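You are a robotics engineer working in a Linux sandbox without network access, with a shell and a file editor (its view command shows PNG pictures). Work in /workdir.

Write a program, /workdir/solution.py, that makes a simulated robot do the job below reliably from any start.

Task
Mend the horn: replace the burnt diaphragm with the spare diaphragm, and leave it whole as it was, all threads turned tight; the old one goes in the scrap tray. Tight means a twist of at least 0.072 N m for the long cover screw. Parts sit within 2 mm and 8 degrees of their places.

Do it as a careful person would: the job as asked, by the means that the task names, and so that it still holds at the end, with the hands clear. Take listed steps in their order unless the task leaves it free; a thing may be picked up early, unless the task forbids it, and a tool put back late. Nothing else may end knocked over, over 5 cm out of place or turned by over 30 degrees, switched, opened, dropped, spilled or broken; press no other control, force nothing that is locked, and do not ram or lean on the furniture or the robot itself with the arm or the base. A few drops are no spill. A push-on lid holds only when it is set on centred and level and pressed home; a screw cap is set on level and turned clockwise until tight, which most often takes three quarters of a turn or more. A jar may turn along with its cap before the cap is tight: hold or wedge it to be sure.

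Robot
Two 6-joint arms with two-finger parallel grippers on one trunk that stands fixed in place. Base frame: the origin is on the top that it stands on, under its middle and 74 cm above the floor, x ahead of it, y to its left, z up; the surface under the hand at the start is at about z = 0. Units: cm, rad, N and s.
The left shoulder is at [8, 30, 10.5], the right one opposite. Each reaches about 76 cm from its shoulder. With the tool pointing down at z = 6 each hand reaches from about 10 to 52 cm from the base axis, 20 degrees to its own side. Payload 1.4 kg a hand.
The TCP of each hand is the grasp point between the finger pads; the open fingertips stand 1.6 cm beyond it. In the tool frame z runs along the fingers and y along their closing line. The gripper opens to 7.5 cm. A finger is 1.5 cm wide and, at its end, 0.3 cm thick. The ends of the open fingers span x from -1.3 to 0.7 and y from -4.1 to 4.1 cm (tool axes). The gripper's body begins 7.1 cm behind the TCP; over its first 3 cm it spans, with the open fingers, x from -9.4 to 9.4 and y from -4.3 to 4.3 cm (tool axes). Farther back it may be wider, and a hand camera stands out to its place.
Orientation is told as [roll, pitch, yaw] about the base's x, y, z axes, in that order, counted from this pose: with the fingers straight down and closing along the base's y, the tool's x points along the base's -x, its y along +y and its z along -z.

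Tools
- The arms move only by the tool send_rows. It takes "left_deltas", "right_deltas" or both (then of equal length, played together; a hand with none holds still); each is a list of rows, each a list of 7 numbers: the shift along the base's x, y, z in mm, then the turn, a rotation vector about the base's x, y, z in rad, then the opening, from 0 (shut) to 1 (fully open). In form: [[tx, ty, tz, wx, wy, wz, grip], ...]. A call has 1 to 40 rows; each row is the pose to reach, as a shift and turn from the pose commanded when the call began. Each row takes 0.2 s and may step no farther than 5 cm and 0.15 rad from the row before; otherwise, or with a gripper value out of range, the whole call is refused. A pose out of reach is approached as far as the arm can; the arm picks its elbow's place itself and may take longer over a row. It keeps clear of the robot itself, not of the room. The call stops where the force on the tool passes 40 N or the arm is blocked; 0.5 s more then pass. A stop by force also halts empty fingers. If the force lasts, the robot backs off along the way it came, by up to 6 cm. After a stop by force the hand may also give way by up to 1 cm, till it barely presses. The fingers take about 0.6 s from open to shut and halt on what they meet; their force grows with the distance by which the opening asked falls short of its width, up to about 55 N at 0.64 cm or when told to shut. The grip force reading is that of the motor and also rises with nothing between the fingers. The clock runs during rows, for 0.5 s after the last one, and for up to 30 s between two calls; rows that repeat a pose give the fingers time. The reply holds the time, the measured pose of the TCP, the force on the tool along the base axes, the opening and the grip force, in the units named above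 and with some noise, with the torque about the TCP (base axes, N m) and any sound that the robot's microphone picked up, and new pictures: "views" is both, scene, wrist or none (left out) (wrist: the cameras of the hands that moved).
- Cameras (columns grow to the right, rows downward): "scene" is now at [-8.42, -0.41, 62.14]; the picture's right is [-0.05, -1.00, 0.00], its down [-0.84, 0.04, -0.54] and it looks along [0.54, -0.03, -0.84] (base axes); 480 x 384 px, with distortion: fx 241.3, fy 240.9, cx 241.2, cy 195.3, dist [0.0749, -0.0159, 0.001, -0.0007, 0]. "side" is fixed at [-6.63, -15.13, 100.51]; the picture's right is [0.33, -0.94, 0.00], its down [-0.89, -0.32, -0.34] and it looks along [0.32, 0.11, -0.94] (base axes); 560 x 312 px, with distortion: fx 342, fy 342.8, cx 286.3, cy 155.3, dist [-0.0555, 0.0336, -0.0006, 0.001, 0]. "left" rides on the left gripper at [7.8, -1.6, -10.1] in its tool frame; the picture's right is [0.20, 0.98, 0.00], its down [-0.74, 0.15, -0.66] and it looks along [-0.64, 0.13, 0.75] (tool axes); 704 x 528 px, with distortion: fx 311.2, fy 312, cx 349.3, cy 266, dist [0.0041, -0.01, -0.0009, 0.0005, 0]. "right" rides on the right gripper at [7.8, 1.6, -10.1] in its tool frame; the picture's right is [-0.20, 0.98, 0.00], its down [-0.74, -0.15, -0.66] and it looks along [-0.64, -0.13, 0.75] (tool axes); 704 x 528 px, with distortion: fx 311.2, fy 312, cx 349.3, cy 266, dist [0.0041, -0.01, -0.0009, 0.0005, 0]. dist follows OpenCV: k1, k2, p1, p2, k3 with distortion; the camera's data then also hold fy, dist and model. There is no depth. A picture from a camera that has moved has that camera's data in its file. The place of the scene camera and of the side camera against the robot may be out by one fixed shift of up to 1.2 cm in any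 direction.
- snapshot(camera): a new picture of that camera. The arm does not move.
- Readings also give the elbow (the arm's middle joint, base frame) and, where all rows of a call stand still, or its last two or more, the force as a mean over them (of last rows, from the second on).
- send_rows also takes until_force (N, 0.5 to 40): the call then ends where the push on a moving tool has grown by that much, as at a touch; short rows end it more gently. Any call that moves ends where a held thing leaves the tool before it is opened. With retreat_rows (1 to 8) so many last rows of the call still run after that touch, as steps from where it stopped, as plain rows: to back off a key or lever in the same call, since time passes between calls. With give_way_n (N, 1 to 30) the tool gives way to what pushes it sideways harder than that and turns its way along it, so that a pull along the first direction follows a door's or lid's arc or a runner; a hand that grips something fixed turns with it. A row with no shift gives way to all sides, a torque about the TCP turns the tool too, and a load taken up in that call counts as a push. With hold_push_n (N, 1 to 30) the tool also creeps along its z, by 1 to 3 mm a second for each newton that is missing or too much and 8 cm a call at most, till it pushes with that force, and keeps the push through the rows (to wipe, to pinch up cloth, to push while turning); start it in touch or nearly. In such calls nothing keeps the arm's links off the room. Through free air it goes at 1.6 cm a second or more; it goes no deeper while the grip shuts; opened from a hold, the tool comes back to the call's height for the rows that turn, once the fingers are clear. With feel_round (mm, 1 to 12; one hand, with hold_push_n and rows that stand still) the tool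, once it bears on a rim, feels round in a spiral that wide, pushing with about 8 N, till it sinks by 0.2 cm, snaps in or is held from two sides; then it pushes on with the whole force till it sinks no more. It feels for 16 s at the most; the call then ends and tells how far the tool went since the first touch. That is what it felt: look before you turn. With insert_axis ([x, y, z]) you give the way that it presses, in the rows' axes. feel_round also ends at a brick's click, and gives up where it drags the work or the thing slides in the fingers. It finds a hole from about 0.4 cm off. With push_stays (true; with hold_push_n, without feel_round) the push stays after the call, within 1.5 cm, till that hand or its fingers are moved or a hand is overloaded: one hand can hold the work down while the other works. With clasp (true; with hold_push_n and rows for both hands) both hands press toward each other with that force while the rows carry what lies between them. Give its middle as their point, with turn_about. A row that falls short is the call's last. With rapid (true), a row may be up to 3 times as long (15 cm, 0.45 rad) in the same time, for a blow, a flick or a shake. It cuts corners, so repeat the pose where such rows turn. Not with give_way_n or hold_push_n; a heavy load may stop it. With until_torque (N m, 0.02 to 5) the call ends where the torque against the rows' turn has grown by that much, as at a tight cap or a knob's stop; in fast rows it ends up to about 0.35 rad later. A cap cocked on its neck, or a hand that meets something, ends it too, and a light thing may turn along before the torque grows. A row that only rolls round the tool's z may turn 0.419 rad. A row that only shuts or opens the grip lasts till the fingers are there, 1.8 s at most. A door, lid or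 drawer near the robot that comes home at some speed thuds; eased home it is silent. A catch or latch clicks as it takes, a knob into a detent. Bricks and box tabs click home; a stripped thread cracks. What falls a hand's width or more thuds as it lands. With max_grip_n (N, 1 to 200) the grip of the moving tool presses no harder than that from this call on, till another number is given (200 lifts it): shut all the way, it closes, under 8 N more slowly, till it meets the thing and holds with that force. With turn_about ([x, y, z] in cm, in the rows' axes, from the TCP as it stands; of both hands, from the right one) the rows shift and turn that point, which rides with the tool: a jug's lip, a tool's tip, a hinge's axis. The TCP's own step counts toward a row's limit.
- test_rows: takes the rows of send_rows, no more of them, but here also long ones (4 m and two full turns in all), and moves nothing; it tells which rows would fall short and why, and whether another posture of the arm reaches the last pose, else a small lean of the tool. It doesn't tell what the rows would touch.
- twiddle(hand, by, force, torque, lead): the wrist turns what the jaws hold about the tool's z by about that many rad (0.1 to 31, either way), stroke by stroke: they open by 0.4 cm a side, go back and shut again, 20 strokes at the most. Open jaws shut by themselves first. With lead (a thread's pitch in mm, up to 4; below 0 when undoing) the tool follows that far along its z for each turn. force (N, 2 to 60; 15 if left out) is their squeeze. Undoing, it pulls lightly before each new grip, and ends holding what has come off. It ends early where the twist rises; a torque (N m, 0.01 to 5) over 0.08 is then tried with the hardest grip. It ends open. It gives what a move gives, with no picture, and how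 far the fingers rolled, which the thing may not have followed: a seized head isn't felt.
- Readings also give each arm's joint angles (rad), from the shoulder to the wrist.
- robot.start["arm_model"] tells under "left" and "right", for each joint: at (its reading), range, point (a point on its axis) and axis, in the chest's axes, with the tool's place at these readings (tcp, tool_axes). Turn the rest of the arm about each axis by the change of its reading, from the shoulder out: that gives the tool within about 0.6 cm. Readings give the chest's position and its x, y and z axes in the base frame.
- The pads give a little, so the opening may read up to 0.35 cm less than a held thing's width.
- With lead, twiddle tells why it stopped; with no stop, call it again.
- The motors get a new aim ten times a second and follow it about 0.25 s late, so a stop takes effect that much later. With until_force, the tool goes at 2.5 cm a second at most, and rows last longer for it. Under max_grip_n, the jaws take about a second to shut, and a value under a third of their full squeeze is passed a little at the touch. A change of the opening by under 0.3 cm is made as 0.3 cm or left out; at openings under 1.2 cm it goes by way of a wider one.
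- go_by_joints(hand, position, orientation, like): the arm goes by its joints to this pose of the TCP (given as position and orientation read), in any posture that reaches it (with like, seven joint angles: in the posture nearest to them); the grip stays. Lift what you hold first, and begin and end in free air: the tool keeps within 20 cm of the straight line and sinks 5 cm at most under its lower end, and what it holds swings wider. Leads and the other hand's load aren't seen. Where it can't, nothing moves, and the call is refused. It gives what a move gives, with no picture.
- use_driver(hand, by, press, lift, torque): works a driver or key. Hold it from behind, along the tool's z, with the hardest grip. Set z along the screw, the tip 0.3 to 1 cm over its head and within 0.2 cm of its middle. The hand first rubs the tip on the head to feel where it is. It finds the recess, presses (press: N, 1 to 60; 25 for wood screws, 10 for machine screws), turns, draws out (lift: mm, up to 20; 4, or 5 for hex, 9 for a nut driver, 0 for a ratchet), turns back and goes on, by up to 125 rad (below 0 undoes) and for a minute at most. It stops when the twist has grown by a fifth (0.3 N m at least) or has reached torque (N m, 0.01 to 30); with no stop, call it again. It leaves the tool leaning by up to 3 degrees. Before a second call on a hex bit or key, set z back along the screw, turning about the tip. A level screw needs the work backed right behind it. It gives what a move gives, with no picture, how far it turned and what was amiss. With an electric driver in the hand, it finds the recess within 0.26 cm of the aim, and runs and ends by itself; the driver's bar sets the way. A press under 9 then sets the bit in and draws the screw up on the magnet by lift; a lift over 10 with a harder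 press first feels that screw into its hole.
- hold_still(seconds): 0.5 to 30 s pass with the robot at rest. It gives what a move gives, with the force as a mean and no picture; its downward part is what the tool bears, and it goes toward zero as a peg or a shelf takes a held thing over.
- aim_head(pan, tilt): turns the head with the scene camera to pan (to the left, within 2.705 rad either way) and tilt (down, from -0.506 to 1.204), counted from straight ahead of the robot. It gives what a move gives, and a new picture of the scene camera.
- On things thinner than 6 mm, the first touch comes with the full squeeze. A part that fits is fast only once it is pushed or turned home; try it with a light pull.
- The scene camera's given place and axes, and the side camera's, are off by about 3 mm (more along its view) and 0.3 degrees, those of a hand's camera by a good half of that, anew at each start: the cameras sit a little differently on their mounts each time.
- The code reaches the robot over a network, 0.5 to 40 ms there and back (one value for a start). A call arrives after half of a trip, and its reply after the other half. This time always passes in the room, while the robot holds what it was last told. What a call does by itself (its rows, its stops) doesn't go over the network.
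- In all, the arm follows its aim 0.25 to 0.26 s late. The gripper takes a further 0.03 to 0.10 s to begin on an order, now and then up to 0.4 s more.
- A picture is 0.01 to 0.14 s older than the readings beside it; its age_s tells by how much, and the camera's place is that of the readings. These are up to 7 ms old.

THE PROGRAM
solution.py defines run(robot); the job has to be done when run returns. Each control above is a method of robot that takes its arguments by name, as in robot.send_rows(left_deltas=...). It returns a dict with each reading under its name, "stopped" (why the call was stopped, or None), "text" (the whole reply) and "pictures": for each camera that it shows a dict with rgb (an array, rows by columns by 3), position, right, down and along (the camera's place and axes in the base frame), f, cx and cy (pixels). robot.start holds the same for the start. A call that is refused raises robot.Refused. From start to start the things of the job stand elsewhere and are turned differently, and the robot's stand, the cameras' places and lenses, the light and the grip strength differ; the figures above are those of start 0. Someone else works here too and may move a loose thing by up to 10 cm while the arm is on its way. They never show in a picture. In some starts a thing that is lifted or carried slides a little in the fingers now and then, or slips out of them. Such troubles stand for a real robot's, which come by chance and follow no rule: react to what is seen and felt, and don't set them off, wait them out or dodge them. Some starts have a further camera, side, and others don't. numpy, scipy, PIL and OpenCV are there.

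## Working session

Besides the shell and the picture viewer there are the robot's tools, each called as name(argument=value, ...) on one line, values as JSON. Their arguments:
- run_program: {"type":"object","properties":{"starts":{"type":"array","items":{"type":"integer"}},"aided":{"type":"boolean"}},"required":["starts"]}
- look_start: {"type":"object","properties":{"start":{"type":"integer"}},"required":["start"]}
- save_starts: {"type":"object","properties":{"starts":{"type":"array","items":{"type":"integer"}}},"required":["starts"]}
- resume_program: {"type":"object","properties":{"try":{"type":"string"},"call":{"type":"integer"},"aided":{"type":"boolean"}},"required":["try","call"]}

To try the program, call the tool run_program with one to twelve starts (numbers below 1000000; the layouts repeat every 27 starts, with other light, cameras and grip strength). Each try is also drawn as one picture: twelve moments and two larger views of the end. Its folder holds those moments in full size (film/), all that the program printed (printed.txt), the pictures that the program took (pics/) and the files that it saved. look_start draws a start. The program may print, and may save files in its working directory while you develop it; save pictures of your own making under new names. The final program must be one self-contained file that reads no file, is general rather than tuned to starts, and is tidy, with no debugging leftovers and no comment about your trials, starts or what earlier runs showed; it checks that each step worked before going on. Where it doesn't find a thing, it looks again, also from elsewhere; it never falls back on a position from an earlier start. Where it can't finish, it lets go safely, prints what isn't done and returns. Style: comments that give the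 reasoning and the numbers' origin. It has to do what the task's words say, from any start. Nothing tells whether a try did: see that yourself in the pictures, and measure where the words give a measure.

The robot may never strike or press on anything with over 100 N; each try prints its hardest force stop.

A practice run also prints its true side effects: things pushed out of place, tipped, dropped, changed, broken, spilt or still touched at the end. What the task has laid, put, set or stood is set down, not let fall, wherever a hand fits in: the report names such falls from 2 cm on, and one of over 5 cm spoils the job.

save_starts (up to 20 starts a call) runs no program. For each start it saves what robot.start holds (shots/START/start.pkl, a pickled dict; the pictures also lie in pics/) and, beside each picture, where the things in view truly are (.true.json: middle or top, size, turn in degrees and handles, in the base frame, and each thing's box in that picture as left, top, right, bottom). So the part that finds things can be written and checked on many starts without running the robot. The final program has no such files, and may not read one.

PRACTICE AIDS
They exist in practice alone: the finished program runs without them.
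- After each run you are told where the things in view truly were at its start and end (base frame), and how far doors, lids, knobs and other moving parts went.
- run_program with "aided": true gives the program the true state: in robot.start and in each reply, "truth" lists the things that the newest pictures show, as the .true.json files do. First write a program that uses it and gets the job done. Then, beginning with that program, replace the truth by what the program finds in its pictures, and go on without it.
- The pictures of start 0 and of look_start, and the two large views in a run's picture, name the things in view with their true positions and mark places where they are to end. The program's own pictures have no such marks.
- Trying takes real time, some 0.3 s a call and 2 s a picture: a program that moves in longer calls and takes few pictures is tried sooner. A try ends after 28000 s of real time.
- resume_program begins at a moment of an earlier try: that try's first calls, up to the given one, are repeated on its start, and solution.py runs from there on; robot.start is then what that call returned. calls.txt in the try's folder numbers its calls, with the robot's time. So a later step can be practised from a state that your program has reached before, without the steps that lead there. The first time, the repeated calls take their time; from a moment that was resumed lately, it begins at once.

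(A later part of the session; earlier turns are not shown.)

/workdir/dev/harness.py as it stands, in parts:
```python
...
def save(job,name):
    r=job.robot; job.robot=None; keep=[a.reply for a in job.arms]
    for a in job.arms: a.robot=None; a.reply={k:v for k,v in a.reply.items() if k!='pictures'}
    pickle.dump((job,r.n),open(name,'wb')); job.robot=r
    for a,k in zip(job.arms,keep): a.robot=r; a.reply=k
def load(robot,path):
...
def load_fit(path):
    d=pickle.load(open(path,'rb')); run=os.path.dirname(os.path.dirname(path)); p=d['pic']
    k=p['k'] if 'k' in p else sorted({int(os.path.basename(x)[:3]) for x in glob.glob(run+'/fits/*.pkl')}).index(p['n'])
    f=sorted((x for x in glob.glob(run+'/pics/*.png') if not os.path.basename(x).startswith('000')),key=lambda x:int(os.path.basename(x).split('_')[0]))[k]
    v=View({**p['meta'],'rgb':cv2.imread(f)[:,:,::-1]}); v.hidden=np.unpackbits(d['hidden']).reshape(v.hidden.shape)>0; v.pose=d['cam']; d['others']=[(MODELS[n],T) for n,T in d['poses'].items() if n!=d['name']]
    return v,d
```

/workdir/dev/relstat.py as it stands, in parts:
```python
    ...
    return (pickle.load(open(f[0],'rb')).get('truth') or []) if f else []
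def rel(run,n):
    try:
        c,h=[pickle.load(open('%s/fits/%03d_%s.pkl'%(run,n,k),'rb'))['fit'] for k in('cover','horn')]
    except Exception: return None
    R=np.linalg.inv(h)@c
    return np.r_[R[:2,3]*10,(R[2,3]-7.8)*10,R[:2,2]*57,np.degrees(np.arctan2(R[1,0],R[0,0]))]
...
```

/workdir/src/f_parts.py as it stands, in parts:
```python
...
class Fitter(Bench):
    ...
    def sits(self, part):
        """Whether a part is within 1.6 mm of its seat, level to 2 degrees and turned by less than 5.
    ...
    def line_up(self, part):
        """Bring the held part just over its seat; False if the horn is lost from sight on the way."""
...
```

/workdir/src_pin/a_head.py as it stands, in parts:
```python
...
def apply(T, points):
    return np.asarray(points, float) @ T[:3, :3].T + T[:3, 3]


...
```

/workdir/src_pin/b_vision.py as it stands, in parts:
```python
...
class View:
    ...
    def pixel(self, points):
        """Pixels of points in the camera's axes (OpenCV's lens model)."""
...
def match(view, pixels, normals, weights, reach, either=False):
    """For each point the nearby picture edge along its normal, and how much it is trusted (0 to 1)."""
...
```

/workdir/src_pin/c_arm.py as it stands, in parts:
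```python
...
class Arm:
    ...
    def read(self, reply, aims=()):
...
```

```bash
cd /workdir; python dev/relstat.py 0 > /tmp/rel.txt; python - <<'E'
import numpy as np,re
from scipy.stats import spearmanr
R=[];seen=set()
for l in open('/tmp/rel.txt'):
    a,b=l.split('|'); a=a.split()
    if a[0] in seen or len(a)<7 or a[0].startswith('085'): continue
    seen.add(a[0]); v=list(map(float,a[1:])); sp=[abs(int(re.match(r'-?\d+',x)[0])) for x in b.split() if x!='BAD']
    R.append([*v,np.mean([s>9 for s in sp]),max(sp),'BAD' in b]); 
    if 'BAD' in b: print(l.strip())
R=np.array(R,float); print(len(R),R.mean(0).round(2),R.std(0).round(2))
e=np.hypot(R[:,0],R[:,1])
for n,x in dict(e=e,x=R[:,0],y=R[:,1],z=R[:,2],tilt=np.hypot(R[:,3],R[:,4]),yaw=abs(R[:,5])).items(): print(n,np.round(spearmanr(x,R[:,7]),2),np.round(spearmanr(x,R[:,8]),2))
E
```

```text
056_8 0.1 -0.2 7.0 0.2 -0.2 0.1 | -5 -1 BAD
062_25 0.1 -0.3 9.9 0.2 -0.0 -0.2 | 41 2 BAD
064_65 0.5 0.9 9.6 0.1 -0.1 0.1 | 14 5 BAD
071_101 0.4 -0.7 10.8 0.2 0.3 -0.1 | 9 11 -5 BAD
071_104 -0.6 0.5 10.6 0.2 -0.3 0.4 | -133 -27 BAD
075_201 -0.5 -0.4 9.9 -0.0 0.2 -0.1 | 0 7 BAD
075_206 -0.2 0.0 9.5 0.3 -0.4 -0.1 | -92 -32 -17 BAD
54 [-1.700e-01  0.000e+00  9.330e+00  8.000e-02 -1.300e-01 -3.000e-02
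  4.000e-01  3.369e+01  1.300e-01] [ 0.47  0.55  1.4   0.36  0.44  0.16  0.38 36.18  0.34]
e [0.12 0.39] [-0.08  0.58]
x [-0.41  0.  ] [0.12 0.38]
y [0.06 0.68] [-0.03  0.84]
z [-0.01  0.96] [0.08 0.58]
tilt [0.12 0.39] [-0.2   0.14]
yaw [0.15 0.28] [0.18 0.2 ]
```

```bash
cd /workdir; cat > dev/relstat2.py <<'E'
import pickle,glob,sys,re,numpy as np
from scipy.stats import spearmanr
def T(run,n):
    f=glob.glob('%s/fits/%03d_*.pkl'%(run,n))
    return (pickle.load(open(f[0],'rb')).get('truth') or []) if f else []
rows=[]
for lg in sorted(glob.glob('/workdir/runs/0*/log.txt')):
    run=lg[:-8]; L=open(lg).read().split('\n')
    if int(run.split('/')[-1][:3])<53: continue
    for i,l in enumerate(L):
        if '= sits(cover' in l:
            ns=[]
            for m in L[i::-1]:
                x=re.match(r'\s*[.X][ wM]? (\d+) l',m)
                if x and int(x[1]) not in ns: ns.append(int(x[1]))
                if len(ns)==2: break
            A,B=T(run,ns[1]),T(run,ns[0])
            c=[t for t in A if 'driver cover' in t['name']]; h=[t for t in B if t['name']=='speaker horn']
            if not c or not h: continue
            y=np.radians(h[0]['yaw']+90); hc=np.array(h[0]['centre'][:2])
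            holes=[hc+4.1*np.array([np.cos(y+a),np.sin(y+a)]) for a in np.radians([0,120,-120])]
            cc=np.array(c[0]['centre'][:2])-.44*np.array([np.cos(y),np.sin(y)])-hc
            S0=[t for t in A if t['name'].endswith('cover screw')]; S=[t for t in B if t['name'].endswith('cover screw')]
            for s in S0:
                k=np.argmin([np.linalg.norm(s['centre'][:2]-p) for p in holes])
                t=[t for t in S if np.linalg.norm(t['centre'][:2]-holes[k])<1.5]
                sp=abs((t[0]['yaw']-s['yaw']+180)%360-180) if t else -1
                bad=bool(t) and (t[0]['centre'][2]!=9.4 or t[0]['tilt']>0)
                rows.append([int(run.split('/')[-1][:3]),k,*(s['centre'][:2]-holes[k])*10,*cc*10,s['centre'][2],s['tilt'],s['yaw'],sp,bad])
            break
R=np.array(rows,float); np.save('/tmp/rel2.npy',R); np.set_printoptions(suppress=True,linewidth=200)
print(R[(R[:,9]<0)|(R[:,10]>0)].round(1))
R=R[(R[:,9]>=0)&(R[:,0]<85)]
for k in range(3): print(k,(R[:,1]==k).sum(),'screw-hole',R[R[:,1]==k,2:4].mean(0).round(2),R[R[:,1]==k,2:4].std(0).round(2),'cover',R[R[:,1]==k,4:6].mean(0).round(2),'spin',(R[R[:,1]==k,9]>9).mean().round(2))
e=np.hypot(R[:,2],R[:,3])
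for lo,hi in((0,.5),(.5,.9),(.9,1.3),(1.3,1.8),(1.8,9)):
    m=(e>=lo)&(e<hi); print(lo,hi,m.sum(),(R[m,9]>9).mean().round(2),np.sort(R[m,9]).astype(int))
for lo in range(-180,180,60):
    m=(R[:,8]>=lo)&(R[:,8]<lo+60); print('yaw',lo,m.sum(),(R[m,9]>9).mean().round(2))
for z in np.unique(R[:,6]):
    m=R[:,6]==z; print('z',z,m.sum(),(R[m,9]>9).mean().round(2))
E
python dev/relstat2.py
```

```text
[[  56.     1.    14.5    3.5    0.6   -2.     9.7    0.    87.     5.     1. ]
 [  56.     2.    -9.5    8.5    0.6   -2.     9.7    0.   -39.     1.     1. ]
 [  62.     1.     0.5   -1.5   -0.4    0.    10.     0.    72.    41.     1. ]
 [  64.     1.     1.5    0.5    0.6    1.    10.     0.   112.    14.     1. ]
 [  64.     2.     1.5    0.5    0.6    1.    10.     0.   177.     5.     1. ]
 [  71.     1.     1.5   -0.5    0.6    0.    10.1    1.   120.    11.     1. ]
 [  71.     1.    -1.5    0.5   -0.4    1.    10.1    0.  -162.   133.     1. ]
 [  71.     2.    -0.5   -0.5   -0.4    1.    10.1    0.    95.    27.     1. ]
 [  75.     1.     0.5    0.5   -0.4    0.    10.     0.   -13.    32.     1. ]
 [  85.     2.    -0.5    1.5   -0.4    1.    10.1    1.   -97.    66.     1. ]
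 [  85.     1.     0.5   -1.5    0.6   -2.    10.     0.  -172.    -1.     0. ]
 [  85.     1.    -1.5    0.5   -1.4    1.    10.2    0.  -131.   158.     1. ]
 [  85.     2.    -0.5    0.5   -1.4    1.    10.2    0.  -131.    39.     1. ]
 [  85.     2.    -0.1    0.9    0.6   -0.1   10.1    0.   131.    18.     1. ]]
0 20 screw-hole [-0.2   0.05] [0.6  0.86] cover [-0.25  0.1 ] spin 0.35
1 54 screw-hole [ 0.13 -0.01] [2.13 0.86] cover [-0.25 -0.02] spin 0.43
2 54 screw-hole [-0.59  0.3 ] [1.49 1.5 ] cover [-0.25 -0.02] spin 0.41
0 0.5 4 0.0 [0 0 0 0]
0.5 0.9 65 0.29 [ 0  0  0  0  0  0  0  0  0  0  0  0  0  0  0  1  1  1  1  1  1  1  1  1  1  1  1  1  1  2  2  2  2  2  2  2  3  3  3  3  4  4  5  6  8  8 11 13 17 17 17 18 19 20 20 27 27 32 37 40 42 50 54 66 75]
0.9 1.3 13 0.38 [  0   0   1   1   4   5   7   9  19  23  76  92 136]
1.3 1.8 37 0.65 [  0   0   0   2   2   3   3   3   5   5   7   7   7  11  11  13  14  16  17  20  23  24  27  28  33  33  38  40  41  51  53  65  84  87 107 115 133]
1.8 9 7 0.57 [ 3  4  4 14 23 42 51]
yaw -180 16 0.5
yaw -120 15 0.4
yaw -60 16 0.25
yaw 0 26 0.42
yaw 60 27 0.48
yaw 120 28 0.36
z 9.4 1 0.0
z 9.7 17 0.29
z 9.8 18 0.44
z 9.9 13 0.69
z 10.0 52 0.35
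z 10.1 19 0.47
z 10.2 8 0.38
```

```bash
cd /workdir; ls runs/085_start300/pics | head -3; cd dev; cat > /tmp/v.py <<'E'
from harness import *
ims=[]
for r,n in ((300,357),(309,356),(301,None),(308,None)):
    run='/workdir/runs/085_start%d'%r
    if n is None:
        L=open(run+'/log.txt').read().split('\n'); i=[k for k,l in enumerate(L) if '> line_up(cover' in l][0]; j=[k for k,l in enumerate(L) if k>i and '< line_up' in l][0]; n=int(L[j-1].split()[1])
    v,d=load_fit(run+'/fits/%d_cover.pkl'%n)
    p=d['pic']; f=sorted((x for x in glob.glob(run+'/pics/*.png') if not os.path.basename(x).startswith('000')),key=lambda x:int(os.path.basename(x).split('_')[0]))[p['k']]
    im=cv2.imread(f); c=v.pixel(apply(d['fit'],[[-2,0,1.2]]))[0].astype(int); print(r,n,c,inv(d['fit'])[:3,3])
    ims.append(cv2.resize(im[c[1]-75:c[1]+75,c[0]-140:c[0]+140],None,fx=3,fy=3,interpolation=cv2.INTER_CUBIC))
cv2.imwrite('/workdir/v/a.png',np.vstack([np.hstack(ims[:2]),np.hstack(ims[2:])]))
E
PYTHONPATH=. python /tmp/v.py
```

```text
000_left.json
000_left.png
000_right.jsonTraceback (most recent call last):
  File "/tmp/v.py", line 1, in <module>
    from harness import *
  File "/workdir/dev/harness.py", line 1, in <module>
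    from lib import *
  File "/workdir/dev/lib.py", line 3, in <module>
    for _f in sorted(glob.glob('/workdir/src/[a-h]_*.py')): exec(compile(open(_f).read(),_f,'exec'))
                                                            ~~~~^^^^^^^^^^^^^^^^^^^^^^^^^^^^^^^^^^^^
  File "/workdir/src/a_head.py", line 5, in <module>
    import cv2
ModuleNotFoundError: No module named 'cv2'
```

View /workdir/v/a.png

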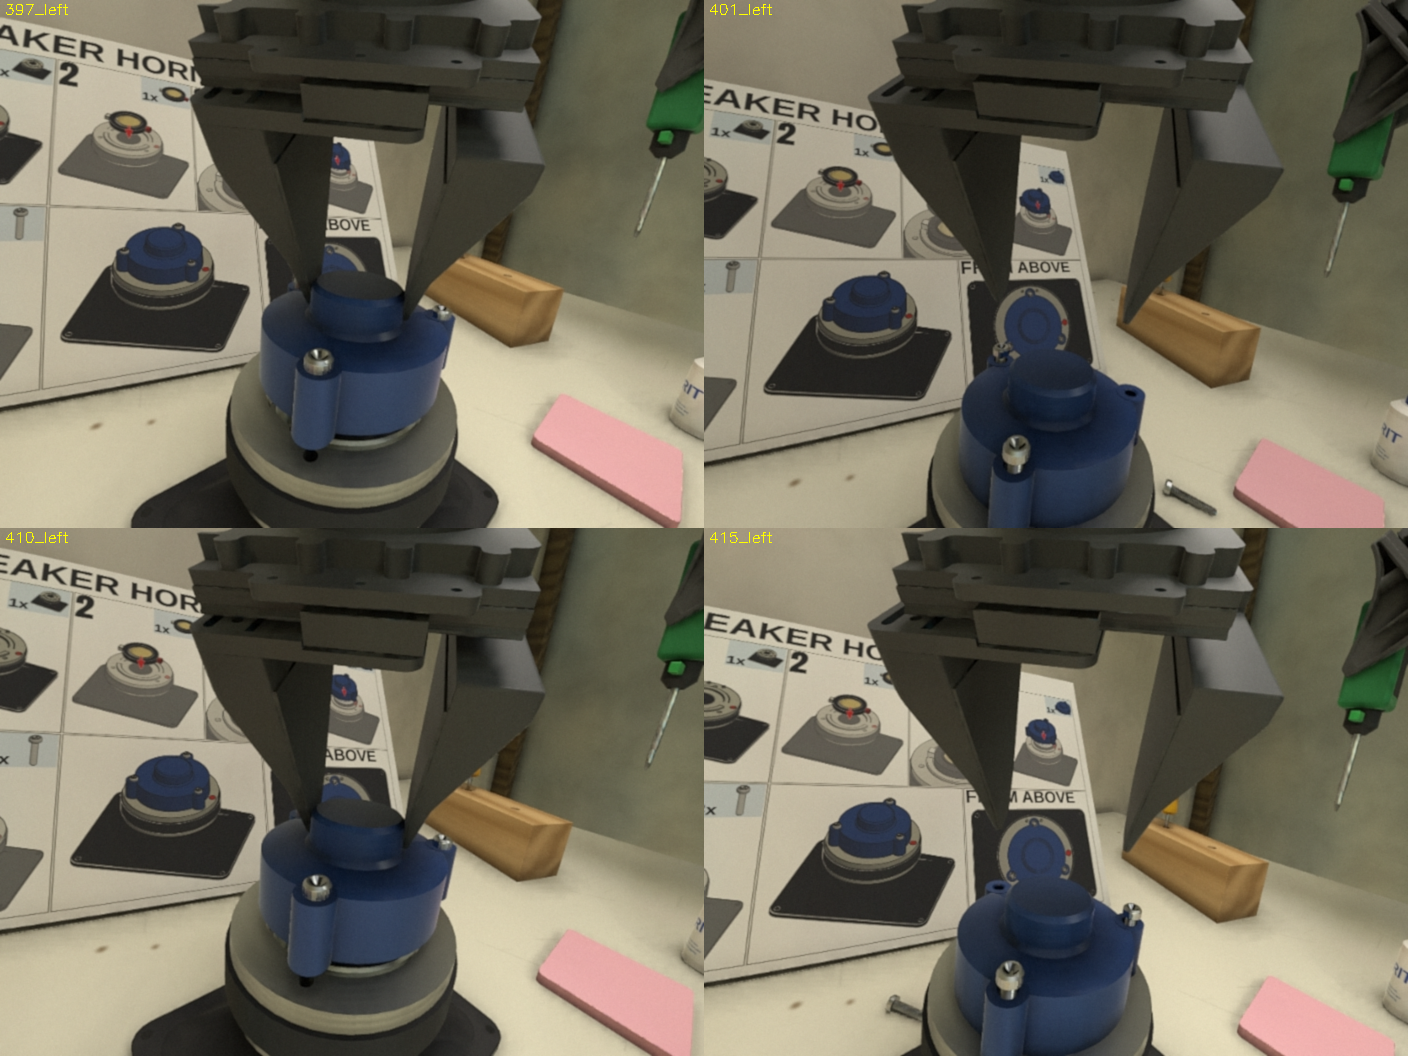

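```bash
cd /workdir; sed -n 1,345p src/b_vision.py
```

```text
# ---------------------------------------------------------------- pictures

class View:
    """One picture with its lens. Colours are kept as (brightness, blueness, redness)."""

    def __init__(self, picture):
        self.focal = np.array([picture['f'], picture.get('fy', picture['f'])])
        self.centre = np.array([picture['cx'], picture['cy']])
        self.dist = np.array(picture.get('dist', np.zeros(5)), float)
        u, _, vt = np.linalg.svd(np.array([picture[k] for k in ('right', 'down', 'along')], float).T)
        self.pose = frame(u @ vt, picture['position'])
        # Most of the brighter pixels are table; scaling them to its colour evens out light and cast.
        pixels = picture['rgb'][::4, ::4].reshape(-1, 3)
        bright = pixels[np.argsort(pixels.sum(1))[len(pixels) * 6 // 10:len(pixels) * 9 // 10]]
        self.rgb = (picture['rgb'] * ([170, 163, 135] / np.median(bright, axis=0))).astype(np.float32)
        r, g, b = np.moveaxis(self.rgb, 2, 0)
        self.colour = cv2.GaussianBlur(np.dstack([.3 * r + .5 * g + .2 * b, b - (r + g) / 2, r - g]), (0, 0), .7)
        self.light = cv2.blur(self.colour[..., 0], (9, 9))
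        self.hidden = np.zeros(r.shape, bool)
        self.gauged = []        # the arms whose pose this picture has confirmed so far

    def pixel(self, points):
        """Pixels of points in the camera's axes (OpenCV's lens model)."""
        a, b = np.moveaxis(points[..., :2] / np.maximum(points[..., 2:], .1), -1, 0)
        k1, k2, p1, p2, k3 = self.dist
        r2 = np.minimum(a * a + b * b, 3.)
        k = 1 + r2 * (k1 + r2 * (k2 + r2 * k3))
        return np.stack([a * k + 2 * p1 * a * b + p2 * (r2 + 2 * a * a),
                         b * k + p1 * (r2 + 2 * b * b) + 2 * p2 * a * b], -1) * self.focal + self.centre

    def ray(self, pixels):
        pixels = np.asarray(pixels, float)
        ray = np.concatenate([(pixels - self.centre) / self.focal, np.ones_like(pixels[..., :1])], -1)
        for _ in range(6):
            ray[..., :2] += (pixels - self.pixel(ray)) / self.focal
        return ray

    def shows(self, pixels, border=4):
        rows, columns = self.hidden.shape
        u, v = np.round(pixels).astype(int).T
        inside = (u >= border) & (v >= border) & (u < columns - border) & (v < rows - border)
        return inside & ~self.hidden[v.clip(0, rows - 1), u.clip(0, columns - 1)]

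    def sample(self, pixels):
        pixels = pixels.astype(np.float32)
        return cv2.remap(self.colour, pixels[..., 0], pixels[..., 1], cv2.INTER_LINEAR,
                         borderMode=cv2.BORDER_REPLICATE)


# Mean and spread of each material's (brightness, blueness, redness), read off the pictures.
MATERIALS = {
    'table': ((150, -30, 6), (40, 11, 4)), 'black': ((30, -2, 0), (12, 5, 4)),
    'steel': ((115, -15, 3), (40, 22, 6)), 'chrome': ((120, -8, 0), (60, 12, 6)),
    'bright': ((145, -20, 3), (35, 12, 6)), 'gold': ((95, -45, 10), (50, 20, 10)),
    'blue': ((62, 46, -20), (22, 14, 9)), 'red': ((85, -50, 100), (30, 20, 25)),
    'wood': ((115, -56, 28), (30, 12, 6)), 'yellow': ((130, -125, 40), (30, 25, 15)),
    'green': ((65, -15, -46), (22, 12, 14)), 'pink': ((155, -26, 50), (35, 12, 12))}
MEAN, SPREAD = np.array(list(MATERIALS.values()), float).transpose(1, 0, 2)
BLACK, STEEL, SHINY, BLUE = (list(MATERIALS).index(name) for name in ('black', 'steel', 'bright', 'blue'))
COLOURED = [BLACK, *range(BLUE, len(MATERIALS))]


def labels(view):
    """The material that each pixel looks most like. Shade changes the brightness but hardly the hue."""
    hue, hues = (colour[..., 1:] / (colour[..., :1] + 15) * [1, 1.5] for colour in (view.colour, MEAN))
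    label = ((hue[:, :, None] - hues) ** 2).sum(3).argmin(2)
    plain = label < BLUE
    label[plain] = np.where(view.colour[plain, 0] < 100, BLACK, 0)
    return label


def line_points(a, b, step):
    """Points along a line, each with the line's direction: rows of six."""
    length = np.linalg.norm(b - a)
    shares = np.linspace(0, 1, int(length / step) + 3)[1:-1, None]
    return np.c_[a + shares * (b - a), 0 * shares + (b - a) / length]


def grazing(eye, centre, radius):
    """The two directions from a circle's centre to where lines from eye touch it."""
    away = eye - centre
    swing = np.arccos(min(1, radius / np.linalg.norm(away)))
    return [np.array([np.cos(a), np.sin(a)]) for a in np.arctan2(away[1], away[0]) + np.array([swing, -swing])]


def slab(eye, rays, low, high):
    a, b = (low - eye) / rays, (high - eye) / rays
    return np.minimum(a, b), np.maximum(a, b)


class Box:
    """A box between x, y and z limits whose edges are rounded by fillet.

    Outline points lie step apart and keep trim away from the corners; with step 0 it only hides things.
    """

    def __init__(self, material, x, y, z, fillet=0., trim=0., step=.3):
        self.material = list(MATERIALS).index(material)
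        limits = np.array([(-e, e) if np.isscalar(e) else e for e in (x, y, z)], float)
        self.middle, self.core = limits.mean(1), np.ptp(limits, axis=1) / 2 - fillet
        self.fillet, self.trim, self.step = fillet, trim, step
        self.faces = np.eye(3)
        if fillet:
            slants = [[np.cos(a), np.sin(a), 0] for a in np.pi / 8 * np.array([1, 2, 3, 5, 6, 7])]
            self.faces = np.vstack([self.faces] + [np.roll(slants, k, axis=1) for k in range(3)])

    def hit(self, eye, rays):
        """How far along each ray it is met; inf where it is missed."""
        half = abs(self.faces) @ self.core + self.fillet
        enter, leave = slab(self.faces @ (eye - self.middle), rays @ self.faces.T, -half, half)
        enter, leave = enter.max(1), leave.min(1)
        return np.where((enter < leave) & (enter > 0), enter, np.inf)

    def outline(self, eye):
        parts = [np.zeros((0, 6))]
        for k, signs in itertools.product(range(3 if self.step else 0), itertools.product((1, -1), repeat=2)):
            others = [(k + 1) % 3, (k + 2) % 3]
            corner = self.core[others] * signs
            outs = grazing((eye - self.middle)[others], corner, self.fillet) if self.fillet else [np.zeros(2)]
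            for out in outs:
                if (out * signs >= 0).all() and self.core[k] > self.trim:
                    a, b = [np.roll([end * (self.core[k] - self.trim), *(corner + self.fillet * out)], k)
                            for end in (-1, 1)]
                    parts.append(line_points(self.middle + a, self.middle + b, self.step))
        return np.vstack(parts)

    def distance(self, points):
        beyond = abs(points - self.middle) - self.core
        return np.linalg.norm(np.maximum(beyond, 0), axis=1) + np.minimum(beyond.max(1), 0) - self.fillet

    def corners(self):
        return self.middle + (self.core + self.fillet) * list(itertools.product((1, -1), repeat=3))


class Drum:
    """An upright cylinder, or with a bore a tube.

    edges names those that show as sharp lines: top, bottom, sides, inner top (i), inner bottom (j).
    """

    def __init__(self, material, radius, z, at=(0, 0), bore=0., edges='tbs', step=.3):
        self.material = list(MATERIALS).index(material)
        self.radius, self.z, self.at = radius, z, np.array(at, float)
        self.bore, self.edges, self.step = bore, edges, step

    def hit(self, eye, rays):
        def within(radius):
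            o, d = eye[:2] - self.at, rays[:, :2]
            a, b = (d * d).sum(1), d @ o
            root = b * b - a * (o @ o - radius ** 2)
            half = np.sqrt(np.maximum(root, 0))
            return np.where(root > 0, (-b - half) / a, np.inf), np.where(root > 0, (half - b) / a, -np.inf)

        (a, b), (c, d) = slab(eye[2], rays[:, 2], *self.z), within(self.radius)
        enter, leave = np.maximum(a, c), np.minimum(b, d)
        if self.bore:
            a, b = within(self.bore)
            enter = np.where((enter > a) & (enter < b), b, enter)
        return np.where((enter < leave) & (enter > 0), enter, np.inf)

    def outline(self, eye):
        parts, (low, high) = [np.zeros((0, 6))], self.z
        for name, radius, z in (('t', self.radius, high), ('b', self.radius, low),
                                ('i', self.bore, high), ('j', self.bore, low)):
            if name in self.edges:
                c, s = circle(1, max(16, int(2 * np.pi * radius / self.step))).T
                parts.append(np.c_[self.at + radius * np.c_[c, s], 0 * c + z, -s, c, 0 * c])
        for out in grazing(eye[:2], self.at, self.radius) if 's' in self.edges else []:
            foot = self.at + self.radius * out
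            parts.append(line_points(np.r_[foot, low], np.r_[foot, high], self.step))
        return np.vstack(parts)

    def distance(self, points):
        beyond = np.c_[np.linalg.norm(points[:, :2] - self.at, axis=1) - self.radius,
                       np.maximum(self.z[0] - points[:, 2], points[:, 2] - self.z[1])]
        return np.linalg.norm(np.maximum(beyond, 0), axis=1) + np.minimum(beyond.max(1), 0)

    def corners(self):
        rim = self.at + circle(self.radius, 8 if self.radius > 1 else 3)
        return np.array([[x, y, z] for x, y in rim for z in self.z])


class Rod(Drum):
    """A thin shiny drum. It mirrors the room, so it is found by its width and not by its colour."""

    def __init__(self, radius, z):
        super().__init__('chrome', radius, z, edges='')


def cast(scene, rays):
    """Depth and material of the first solid on each ray; scene lists (solids, their pose in the camera)."""
    depth, material = np.full(len(rays), np.inf), np.zeros(len(rays), int)
    for solids, T in scene:
        eye, local = inv(T)[:3, 3], rays @ T[:3, :3] + 1e-9
        for solid in solids:
            reach = solid.hit(eye, local)
            material[reach < depth] = solid.material
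            depth = np.minimum(depth, reach)
    return depth, material


class Edges:
    """The points of a model's outline that are in sight and have a change of colour across them."""

    def __init__(self, view, solids, T, others=()):
        rows = np.vstack([s.outline(inv(T)[:3, 3]) for s in solids])
        seen = apply(T, rows[:, :3])
        rows = rows[(seen[:, 2] > 2) & view.shows(view.pixel(seen))]
        seen = apply(T, rows[:, :3])
        pixels = view.pixel(seen)
        along = view.pixel(apply(T, rows[:, :3] + .01 * rows[:, 3:])) - pixels
        normals = np.c_[-along[:, 1], along[:, 0]] / (np.linalg.norm(along, axis=1, keepdims=True) + 1e-9)
        # Rays 0.4 and 2 px to either side tell whether the edge is hidden, and what lies beside it.
        rays, across = seen / seen[:, 2:], np.c_[normals / view.focal, np.zeros(len(rows))]
        depth, material = cast([(solids, T), *others], np.vstack([rays + k * across for k in (.4, -.4, 2, -2)]))
        depth, material = depth.reshape(4, -1)[:2], material.reshape(4, -1)
        keep = (depth.max(0) > seen[:, 2] - .15) & (depth.min(0) > seen[:, 2] - .6)
        keep &= (material[0] == material[2]) & (material[1] == material[3])
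        # The steel plate mirrors what stands on it, so no edge shows at the foot of that.
        keep &= ~((material[:2] == STEEL).any(0) & (rows[:, 2] < .3))
        shiny = keep & np.isin(material[:2], (SHINY, BLUE)).any(0)
        step = MEAN[material[0]] - MEAN[material[1]]
        weights = step / (SPREAD[material[0]] ** 2 + SPREAD[material[1]] ** 2)
        contrast = (weights * step).sum(1)
        keep = keep & (contrast > 2) | shiny
        self.points, self.pixels, self.normals = rows[keep, :3], pixels[keep], normals[keep]
        # The expected step scores 1; in shade, where all steps are smaller, they count for more.
        expected = (MEAN[material[0], 0] + MEAN[material[1], 0])[keep] / 2
        light = view.light[tuple(np.round(self.pixels).astype(int).T[::-1])]
        gain = np.clip((expected + 25) / (light + 25), .8, 1.7)
        self.weights = weights[keep] * (gain / (contrast[keep] + 1e-9))[:, None]
        # Bright metal may be lighter or darker than what is beside it: a step either way will do.
        self.shiny = shiny[keep]
        self.weights[self.shiny] = np.outer(5 / (light[self.shiny] + 25), [1, .5, 0])


def match(view, pixels, normals, weights, reach, either=False):
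    """For each point the nearby picture edge along its normal, and how much it is trusted (0 to 1)."""
    offsets = np.arange(-reach, reach + .01, .5)
    across, along = normals[:, None], np.c_[normals[:, 1], -normals[:, 0]][:, None]
    at = pixels[:, None] + offsets[:, None] * across
    step = sum(view.sample(at + k * along + 1.2 * across) - view.sample(at + k * along - 1.2 * across)
               for k in (-1.5, 0, 1.5)) / 3
    step *= weights[:, None]
    strength = np.where(np.reshape(either, (-1, 1)), np.linalg.norm(step, axis=2), step.sum(2))
    before, here, after = strength[:, :-2], strength[:, 1:-1], strength[:, 2:]
    score = np.where((here >= before) & (here > after),
                     np.minimum(here, .6) * (1 - .5 * (offsets[1:-1] / reach) ** 2), -1)
    best = np.arange(len(pixels)), score.argmax(1)
    bend = np.minimum(before[best] - 2 * here[best] + after[best], -1e-6)
    offset = offsets[1:-1][best[1]] + .25 * (before[best] - after[best]) / bend
    trust = np.where(score[best] > 0, np.clip((here[best] - .1) / .3, 0, 1), 0)
    return pixels + np.where(trust > 0, offset, 0)[:, None] * normals, trust


def match_rod(view, rod, T, others, reach):
    """Points on a rod's axis, their normals and places in the picture, and how much these are trusted."""
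    points = np.outer(np.arange(*rod.z, .2)[1:], UP)
    seen = apply(T, points)
    pixels = view.pixel(seen)
    along = (pixels[-1] - pixels[0]) / np.linalg.norm(pixels[-1] - pixels[0])
    normal = np.array([-along[1], along[0]])
    half = np.linalg.norm(view.pixel(seen + rod.radius * np.cross(T[:3, 2], seen) /
                                     np.linalg.norm(np.cross(T[:3, 2], seen), axis=1, keepdims=True)) - pixels, axis=1)
    offsets, across = np.arange(-reach, reach + .01, .25), np.arange(-reach - 12, reach + 12, .5)
    at = pixels[:, None] + across[:, None] * normal
    change = sum(view.sample(at + k * along + .5 * normal) - view.sample(at + k * along - .5 * normal)
                 for k in (-2, 0, 2)) / 3
    # The rod is a band in which the colour keeps changing, with calm on both sides; blur widens it by 1.5 px.
    busy = 1 - np.exp(-((change * [1, 1.5, 2]) ** 2).sum(2) / 4 ** 2)
    beyond = abs(across - offsets[:, None]) - half[:, None, None] - 1.5
    score = (busy[:, None] * -np.sin(np.pi * np.clip(beyond / 4, -1, 1))).sum(2)
    free = view.shows(pixels - 5 * normal) & view.shows(pixels + 5 * normal)
    free &= cast(others, seen / seen[:, 2:])[0] > seen[:, 2]
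    score = cv2.blur(score * free[:, None], (1, 11))
    trust = np.clip(score.max(1) / 3, 0, 1) * free
    return points, np.tile(normal, (len(points), 1)), pixels + offsets[score.argmax(1), None] * normal, trust


def best_shift(view, edges, reach, sharp):
    """The shift in the picture, of up to reach pixels, at which the whole outline fits best.

    If sharp, only sharp edges count, and not the soft shadows that lie round everything.
    """
    smooth, stride = cv2.GaussianBlur(view.colour, (0, 0), 1.8), 1 if sharp else 2
    picture = 1.5 * (view.colour - smooth) if sharp else smooth
    slopes = [cv2.Sobel(picture, -1, dx, 1 - dx) * .6 * ~view.hidden[..., None] for dx in (1, 0)]
    gx, gy = [np.pad(g, ((reach, reach), (reach, reach), (0, 0))) for g in slopes]
    some = slice(None, None, max(1, len(edges.pixels) // 200))
    score = 0
    for (u, v), (nx, ny), w, either in zip(np.round(edges.pixels[some]).astype(int), edges.normals[some],
                                           edges.weights[some], edges.shiny[some]):
        window = np.s_[v:v + 2 * reach + 1:stride, u:u + 2 * reach + 1:stride]
        step = (gx[window] * nx + gy[window] * ny) * w
        score = score + np.clip(np.linalg.norm(step, axis=2) if either else step.sum(2), -.15, .45)
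    row, column = np.unravel_index(score.argmax(), score.shape)
    return stride * np.array([column, row]) - reach


def pixel_slopes(view, T, points, normals):
    """How far each point moves along its normal in the picture for each of the six nudges of T."""
    seen = apply(T, points)
    base = view.pixel(seen)
    g = np.stack([((view.pixel(seen + 1e-3 * axis) - base) * normals).sum(1) * 1e3 for axis in T[:3, :3].T], 1)
    return base, np.c_[g, np.cross(points, g)]


class Fit:
    """The pose of a model in the camera that puts its outline on the picture's edges.

    guess and doubt (its covariance) are what is known beforehand. share is the part of the outline
    that ends within a pixel of an edge, count the number of such points.
    """
    # Neighbouring points err alike, so each counts as a measurement good to 0.8 px only.
    NOISE = .8

    def __init__(self, view, solids, guess, doubt, others=(), start=None):
        self.pose, self.prior, self.doubt = guess if start is None else start, doubt, doubt
        self.share, self.count, self.needed = 0., 0, .45
        known = np.linalg.inv(doubt)
        edges = Edges(view, solids, self.pose, others)
        if len(edges.points) < 12:
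            return
        _, J = pixel_slopes(view, self.pose, edges.points, edges.normals)
        unsure = 3 * np.sqrt(((J @ doubt) * J).sum(1).max())
        # In the wrong place up to 0.4 of an outline meets edges by chance, and more if it may roam.
        # But the ring mirrors the table and the burnt diaphragm is black on black: they show only half of theirs.
        self.needed = np.interp(unsure, (10, 30), (.45, .56)) * (.72 if solids in (RING, BURNT) else 1)
        for reach, sharp in ((70, False), (14, True)) if unsure > 9 and start is None else ():
            edges = Edges(view, solids, self.pose, others)
            if len(edges.points) < 12:
                return
            _, J = pixel_slopes(view, self.pose, edges.points, edges.normals)
            wanted = edges.normals @ best_shift(view, edges, int(min(unsure, reach)), sharp)
            self.pose = nudge(self.pose, np.linalg.solve(
                J.T @ J / 50 + known, J.T @ wanted / 50 + known @ gap(self.pose, guess)))
        for reach in (9, 7, 5, 4, 3, 2.5, 2.5)[0 if unsure > 5 else 2:]:
            edges = Edges(view, solids, self.pose, others)
            if len(edges.points) < 12:
                return
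            matches = match(view, edges.pixels, edges.normals, edges.weights, reach, edges.shiny)
            found = [(edges.points, edges.normals, *matches)]
            found += [match_rod(view, solid, self.pose, others, reach) for solid in solids if isinstance(solid, Rod)]
```

```bash
cd /workdir/dev; echo $PYTHONPATH; cat > py.sh <<'E'
cd /workdir/dev; PYTHONPATH=/workdir/dev:$PYTHONPATH python "$@"
E
bash py.sh /tmp/v.py; cd ..; sed -n 345,505p src/b_vision.py
```

```text
300 357 [321 170] [-8.18  9.84  7.79]
309 356 [324 170] [-9.26  8.93  8.26]
301 467 [317 178] [-6.97 11.02  8.13]
308 421 [324 166] [-9.06  8.84  8.34]
            found += [match_rod(view, solid, self.pose, others, reach) for solid in solids if isinstance(solid, Rod)]
            points, normals, aims, trust = (np.concatenate(part) for part in zip(*found))
            for _ in range(3):
                pixels, J = pixel_slopes(view, self.pose, points, normals)
                miss = ((aims - pixels) * normals).sum(1)
                weight = trust / (1 + (4 * miss / reach) ** 2) ** 2 / (self.NOISE * reach / 2.5) ** 2
                info = J.T @ (J * weight[:, None]) + known
                self.pose = nudge(self.pose, np.linalg.solve(
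                    info, J.T @ (weight * miss) + known @ gap(self.pose, guess)))
        self.good, self.points = (trust > .3) & (abs(miss) < 1), points
        self.doubt, self.count = np.linalg.inv(info), int(self.good.sum())
        self.share = self.good[:len(edges.points)].mean()

    def sound(self):
        return self.share > self.needed and self.count >= 18


def tab_turn(view, solids, T, others):
    """By how much a part fitted at T is turned wrong; 0 unless its tabs or lugs clearly fit better elsewhere.

    Its round outline fits at any turn, and a fit may lay one side of a tab on the other side.
    """
    turns, scores = np.radians(np.arange(-30, 31, 1.5)) * (2 if solids is COVER else 1), []
    for turn in turns:
        edges = Edges(view, solids, T @ turned(turn), others)
        tabs = np.linalg.norm(edges.points[:, :2], axis=1) > solids[0].radius + .05
        if tabs.sum() < 3:
            scores.append(0)
            continue
        aims, trust = match(view, edges.pixels[tabs], edges.normals[tabs], edges.weights[tabs], 2, edges.shiny[tabs])
        scores.append(trust @ np.exp(-((aims - edges.pixels[tabs]) ** 2).sum(1) / 1.5) / (tabs.sum() + 10))
    here = np.max(scores, where=abs(turns) < .06, initial=.25)
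    return turns[np.argmax(scores)] if max(scores) > 1.3 * here else 0


# The two fingers as a hand camera sees them: corners in the right tool's axes, y counted from the
# finger's inner face (measured from the pictures). The left hand is the mirror image.
FINGER_OUTLINES = (
    np.array([[-4.93, -.22, -3.15], [-.7, -.01, 1.66], [.49, -.06, 1.87], [.64, -.28, 1.74],
              [.65, -.75, -1.02], [.57, -2.36, -4.7], [.42, -2.49, -6.74]]),
    np.array([[.58, 2.5, -6.1], [.61, 2.5, -5.22], [.63, .74, -1.02], [.63, .26, 1.78],
              [.39, .02, 2.05], [-1.08, -.04, 1.14], [-6.37, .3, -4.77]]))


def finger_outlines(mirror, width):
    return [(outline + [0, side * width / 2, 0]) * [1, mirror, 1] for side, outline in zip((-1, 1), FINGER_OUTLINES)]


def hide_gripper(view, mount, mirror, width):
    """Mark the part of a hand camera's picture that the gripper itself covers."""
    w = width / 2
    first, second = finger_outlines(mirror, width)
    slide = np.array([[.5, -2.5 - w, -6.7], [.6, 3.7 - w, -6.2], [-2, 3.7 - w, -6.2], [.6, 3.7 - w, -7.6],
                      [.5, -2.5 - w, -7.2]]) * [1, mirror, 1]
    root = np.array([[.6, 2.5 + w, -6.1], [-6, 3.2 + w, -5.5], [-8, 3.2 + w, -7.2], [-8, w, -7.2],
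                     [.6, w, -6.1]]) * [1, mirror, 1]
    body = np.array([[x, y, z] for x, z in ((.7, -7.4), (-8, -7), (2, -12)) for y in (4.4, -4.4)])
    mask = np.zeros(view.hidden.shape, np.uint8)
    for corners in (first, second, slide, body, np.vstack([first[[0, 5, 6]], slide[:1]]),
                    np.vstack([second[[0, 6]], root])):
        pixels = view.pixel(apply(inv(mount), corners)).round().astype(np.int32)
        cv2.fillPoly(mask, [pixels if corners is first or corners is second else cv2.convexHull(pixels)], 1)
    mask[470:, 150:560] = 1
    view.hidden = cv2.dilate(mask, cv2.getStructuringElement(cv2.MORPH_ELLIPSE, (11, 11))) > 0


def fit_mount(view, given, mirror, width):
    """Where the camera really sits in the tool's axes: a millimetre or two from the given place."""
    points, directions = [], []
    for outline in finger_outlines(mirror, width):
        for a, b in zip(outline, outline[1:]):
            length = np.linalg.norm(b - a)
            for share in np.linspace(0, 1, max(2, int(length / .15)) + 2)[1:-1]:
                if (a + share * (b - a))[0] > -3:
                    points.append(apply(inv(given), a + share * (b - a)))
                    directions.append(given[:3, :3].T @ (b - a) / length)
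    points, directions = np.array(points), np.array(directions)
    T, known = np.eye(4), np.diag(np.r_[[.2] * 3, [.004] * 3] ** -2)
    for reach in (10, 8, 6, 4, 3, 2.5, 2.5):
        pixels = view.pixel(apply(T, points))
        along = view.pixel(apply(T, points + .01 * directions)) - pixels
        normals = mirror * np.c_[-along[:, 1], along[:, 0]] / np.linalg.norm(along, axis=1, keepdims=True)
        aims, trust = match(view, pixels, normals, np.tile([1 / 90, 0, 0], (len(points), 1)), reach)
        for _ in range(3):
            pixels, J = pixel_slopes(view, T, points, normals)
            miss = ((aims - pixels) * normals).sum(1)
            weight = trust / (1 + (4 * miss / reach) ** 2) ** 2 / (reach / 2.5) ** 2
            T = nudge(T, np.linalg.solve(J.T @ (J * weight[:, None]) + known,
                                         J.T @ (weight * miss) + known @ gap(T, np.eye(4))))
    return given @ inv(T)


def patches(view, label, colour, height, areas):
    """The places, at that height, of the patches of that colour and size."""
    mask = (label == list(MATERIALS).index(colour)) & ~view.hidden
    _, _, stats, centres = cv2.connectedComponentsWithStats(mask.astype(np.uint8))
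    rays = view.ray(centres[1:]) @ view.pose[:3, :3].T
    depths = (height - view.pose[2, 3]) / np.minimum(rays[:, 2], -1e-3)
    sizes = stats[1:, cv2.CC_STAT_AREA] * depths ** 2 / view.focal.prod()
    return (view.pose[:3, 3] + rays * depths[:, None])[(depths > 0) & (sizes > areas[0]) & (sizes < areas[1])]


def table_map(view, xs, ys, height):
    """The picture redrawn as a map at that height: its points, and their shade (nan if unseen) and redness."""
    grid = np.stack(np.meshgrid(xs, ys, height, indexing='ij'), -1)[:, :, 0]
    seen = apply(inv(view.pose), grid)
    pixels = view.pixel(seen)
    shown = view.shows(pixels.reshape(-1, 2)).reshape(grid.shape[:2]) & (seen[..., 2] > 2)
    light, _, red = np.moveaxis(view.sample(pixels), 2, 0)
    return grid, np.where(shown, np.log(light + 20), np.nan), shown * red / (light + 20)


def table_end(view):
    """The y of the table's left end: the line beyond the arm's foot along which the picture darkens most."""
    ys = np.arange(41, 75, .5)
    shade = table_map(view, np.arange(20, 66), ys, 0)[1]
    steps = (shade[:, :-3] - shade[:, 3:]).clip(-.3, .3)
    return ys[np.argmax(np.nansum(steps, 0) / (np.isfinite(steps).sum(0) + 5))]


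def dark_rings(view, radii, gleaming=False):
    """Poses, the likeliest first, at which the table shows a dark ring, turned by where it is reddest.

    It is sought at the height of a diaphragm's top. At one of the radii it has to be darker than
    what is round most of it and, if gleaming, than its middle.
    """
    step = .35
    grid, shade, red = table_map(view, np.arange(0, 62, step), np.arange(-62, 62, step), 1)

    def around(values, radius, count):
        return np.array([np.roll(values, cells, (0, 1)) for cells in circle(-radius / step, count).round().astype(int)])

    ring = np.min([around(shade, radius, 12) for radius in radii], axis=0)
    score = np.quantile(np.nan_to_num(around(shade, max(radii) + 1.6, 12) - ring), .4, axis=0)
    if gleaming:
        score = np.minimum(score, np.median(np.nan_to_num(around(shade, .5, 4).max(0) - ring), axis=0))
    score = cv2.blur(score, (3, 3))
    peaks = np.argwhere((score > .15) & (score == cv2.dilate(score, np.ones((15, 15)))))
    redness = np.max([around(red, radius, 36) for radius in (2.7, 3.1, 3.5)], axis=0)
    return [upright(grid[i, j] - UP, np.radians(90 + 10 * redness[:, i, j].argmax()))
            for i, j in sorted(peaks, key=lambda peak: -score[tuple(peak)])]


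def agreement(view, label, scene):
    """How much of the solids in scene has their colours in the picture, each colour counting alike."""
    corners = view.pixel(np.vstack([apply(T, solid.corners()) for solids, T in scene for solid in solids]))
    pixels = np.stack(np.meshgrid(*np.linspace(corners.min(0), corners.max(0), 40).T), -1).reshape(-1, 2)
    pixels = pixels[view.shows(pixels)]
    material = cast(scene, view.ray(pixels))[1]
    found = label[tuple(pixels.round().astype(int).T[::-1])]
    shares = [np.mean(found[material == k] == k) for k in COLOURED if (material == k).sum() > 5]
    return np.mean(shares) if shares else 1.


def hide_spheres(view, spheres):
    """Mark the part of the picture that these spheres (base axes) cover, with 1 cm to spare."""
    mask, seen = np.zeros(view.hidden.shape, np.uint8), apply(inv(view.pose), spheres[:, :3])
    for point, pixel, radius in zip(seen, view.pixel(seen), spheres[:, 3] + 1):
        if point[2] > max(radius, .6 * np.linalg.norm(point[:2])):
            cv2.circle(mask, pixel.round().astype(int), int(view.focal[0] * radius / point[2]), 1, -1)
    view.hidden |= mask > 0
```

View /workdir/v/a.png

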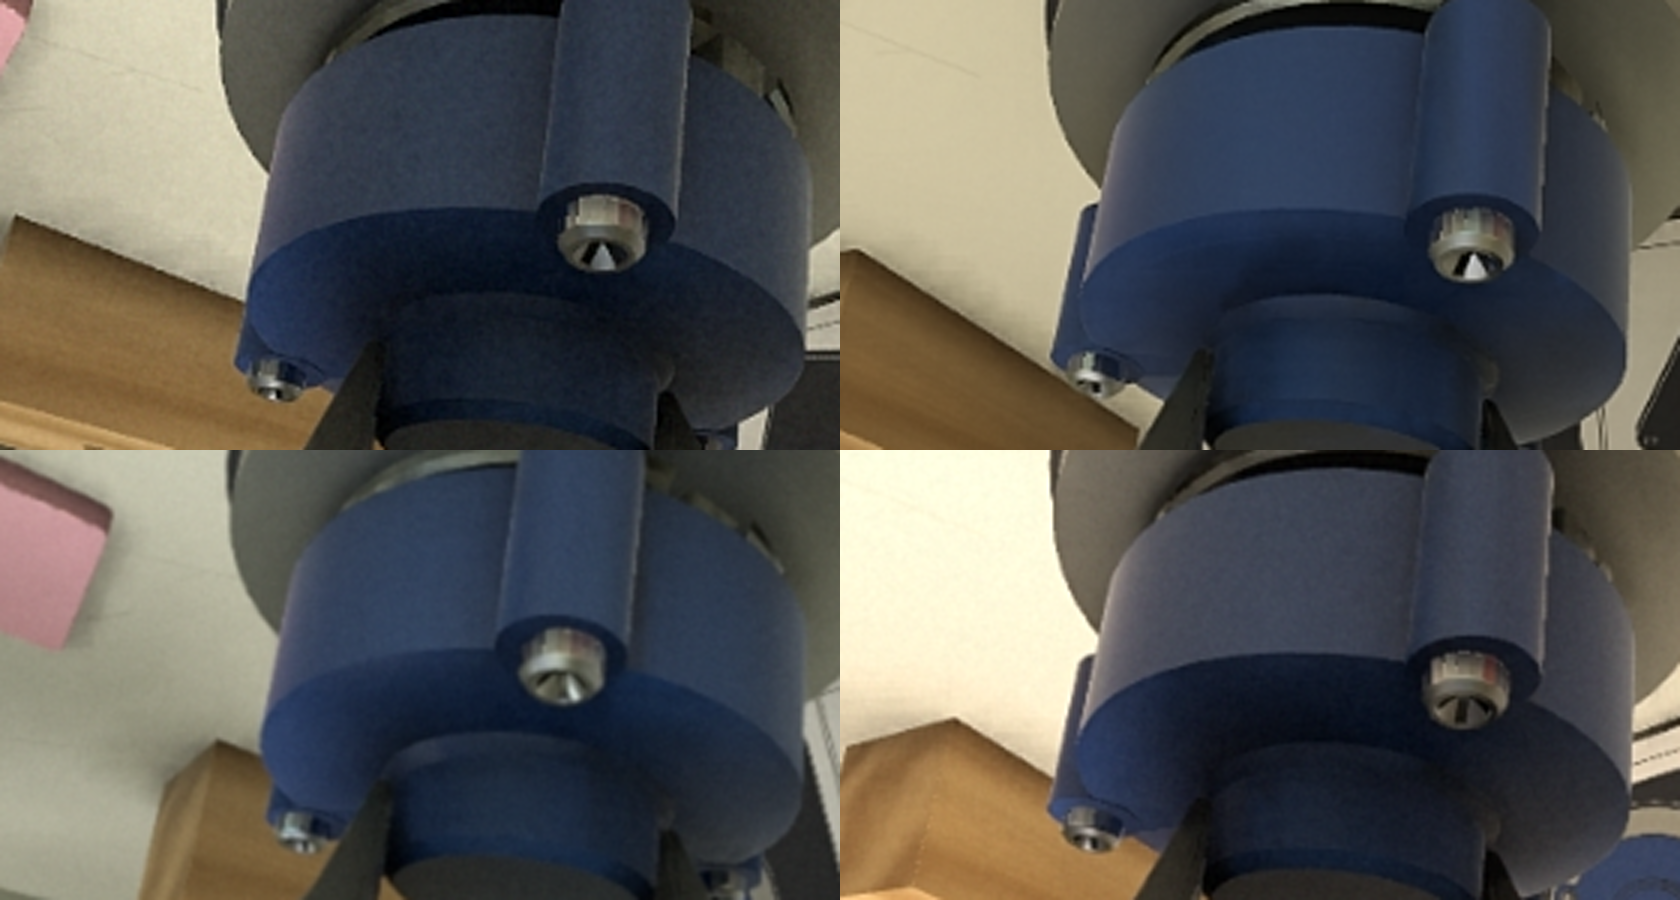

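```bash
cd /workdir; python - <<'E'
import re
s=open('dev/relstat2.py').read()
s=s.replace("rows=[]","""rows=[]
def rel(run,n):
    try: c,h=[pickle.load(open('%s/fits/%03d_%s.pkl'%(run,n,k),'rb'))['fit'] for k in('cover','horn')]
    except Exception: return np.full((4,4),np.nan)
    return np.linalg.inv(h)@c""")
s=s.replace("sp,bad])","sp,bad,*((rel(run,ns[1])-np.eye(4))@[4.1*np.cos(np.radians([0,120,-120][k])),4.1*np.sin(np.radians([0,120,-120][k])),-.5,1])[:2]*10,len(run)*0+hash(run)%100000])")
s=s[:s.index("print(R[(R[:,9]<0)")]+'''
R=R[(R[:,9]>=0)&(R[:,0]<85)&(R[:,0]!=56)&np.isfinite(R[:,11])&(abs(R[:,2:4]).max(1)<4)]
for k in range(3):
    m=R[:,1]==k; d=R[m,2:4]-R[m,11:13]; print(k,m.sum(),'true-est',d.mean(0).round(2),d.std(0).round(2),'est',R[m,11:13].mean(0).round(2),R[m,11:13].std(0).round(2),'screw-cover',(R[m,2:4]-R[m,4:6]).mean(0).round(2),(R[m,2:4]-R[m,4:6]).std(0).round(2))
for name,e in (('est',R[:,11:13]),('mix',(R[:,11:13]+R[:,2:4])/2)):
  e=np.hypot(*e.T); print(name,spearmanr(e,R[:,9]))
  for lo,hi in((0,.35),(.35,.55),(.55,.8),(.8,1.1),(1.1,9)):
    m=(e>=lo)&(e<hi); print(lo,hi,m.sum(),(R[m,9]>9).mean().round(2),int(R[m,10].sum()),np.sort(R[m,9]).astype(int))
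import matplotlib; matplotlib.use('Agg')
'''
open('/tmp/r3.py','w').write(s.replace("import matplotlib; matplotlib.use('Agg')",""))
E
python /tmp/r3.py
```

```text
0 20 true-est [-0.09  0.01] [0.43 0.81] est [-0.11  0.04] [0.49 0.67] screw-cover [ 0.05 -0.05] [0.48 0.8 ]
1 53 true-est [ 0.02 -0.09] [0.66 0.6 ] est [-0.16  0.02] [0.49 0.56] screw-cover [ 0.13 -0.09] [0.74 0.63]
2 52 true-est [-0.21  0.04] [0.65 0.52] est [-0.19  0.02] [0.5  0.57] screw-cover [-0.14  0.05] [0.71 0.54]
est SignificanceResult(statistic=np.float64(0.06177508930842106), pvalue=np.float64(0.4937340453000717))
0 0.35 18 0.44 2 [ 0  0  0  1  1  2  2  3  3  6 11 17 17 32 33 41 66 92]
0.35 0.55 27 0.37 0 [ 0  0  0  0  0  0  0  1  1  1  1  1  1  2  4  5  8 11 13 20 20 23 28 50 51 54 76]
0.55 0.8 30 0.4 1 [  0   0   0   0   0   0   0   0   1   1   3   3   3   4   5   7   7   8  13  16  17  19  27  27  33  38  40  42  75 115]
0.8 1.1 34 0.44 4 [  0   0   1   1   1   1   2   2   2   2   2   3   4   4   4   5   5   7   9  11  14  18  19  20  24  27  37  40  53  65  87 107 133 136]
1.1 9 16 0.38 0 [ 0  0  0  0  1  1  2  3  3  7 14 17 23 42 51 84]
mix SignificanceResult(statistic=np.float64(0.31748696871340465), pvalue=np.float64(0.0003088567423232826))
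0 0.35 14 0.29 1 [ 0  0  0  0  0  2  3  5  6  9 11 17 32 75]
0.35 0.55 24 0.25 1 [ 0  0  0  0  0  0  0  0  0  1  1  1  1  1  2  2  2  8 27 27 50 54 66 92]
0.55 0.8 33 0.3 0 [ 0  0  0  0  0  0  1  1  1  1  1  1  1  1  1  2  2  3  3  4  4  7  8 13 17 18 19 19 20 20 40 42 76]
0.8 1.1 23 0.57 1 [  0   1   1   2   3   3   4   5   5   7  11  13  17  17  20  23  28  33  37  41  51 115 136]
1.1 9 31 0.58 4 [  0   0   0   2   2   3   3   3   4   4   5   7   7  11  14  14  16  23  24  27  33  38  40  42  51  53  65  84  87 107 133]
```

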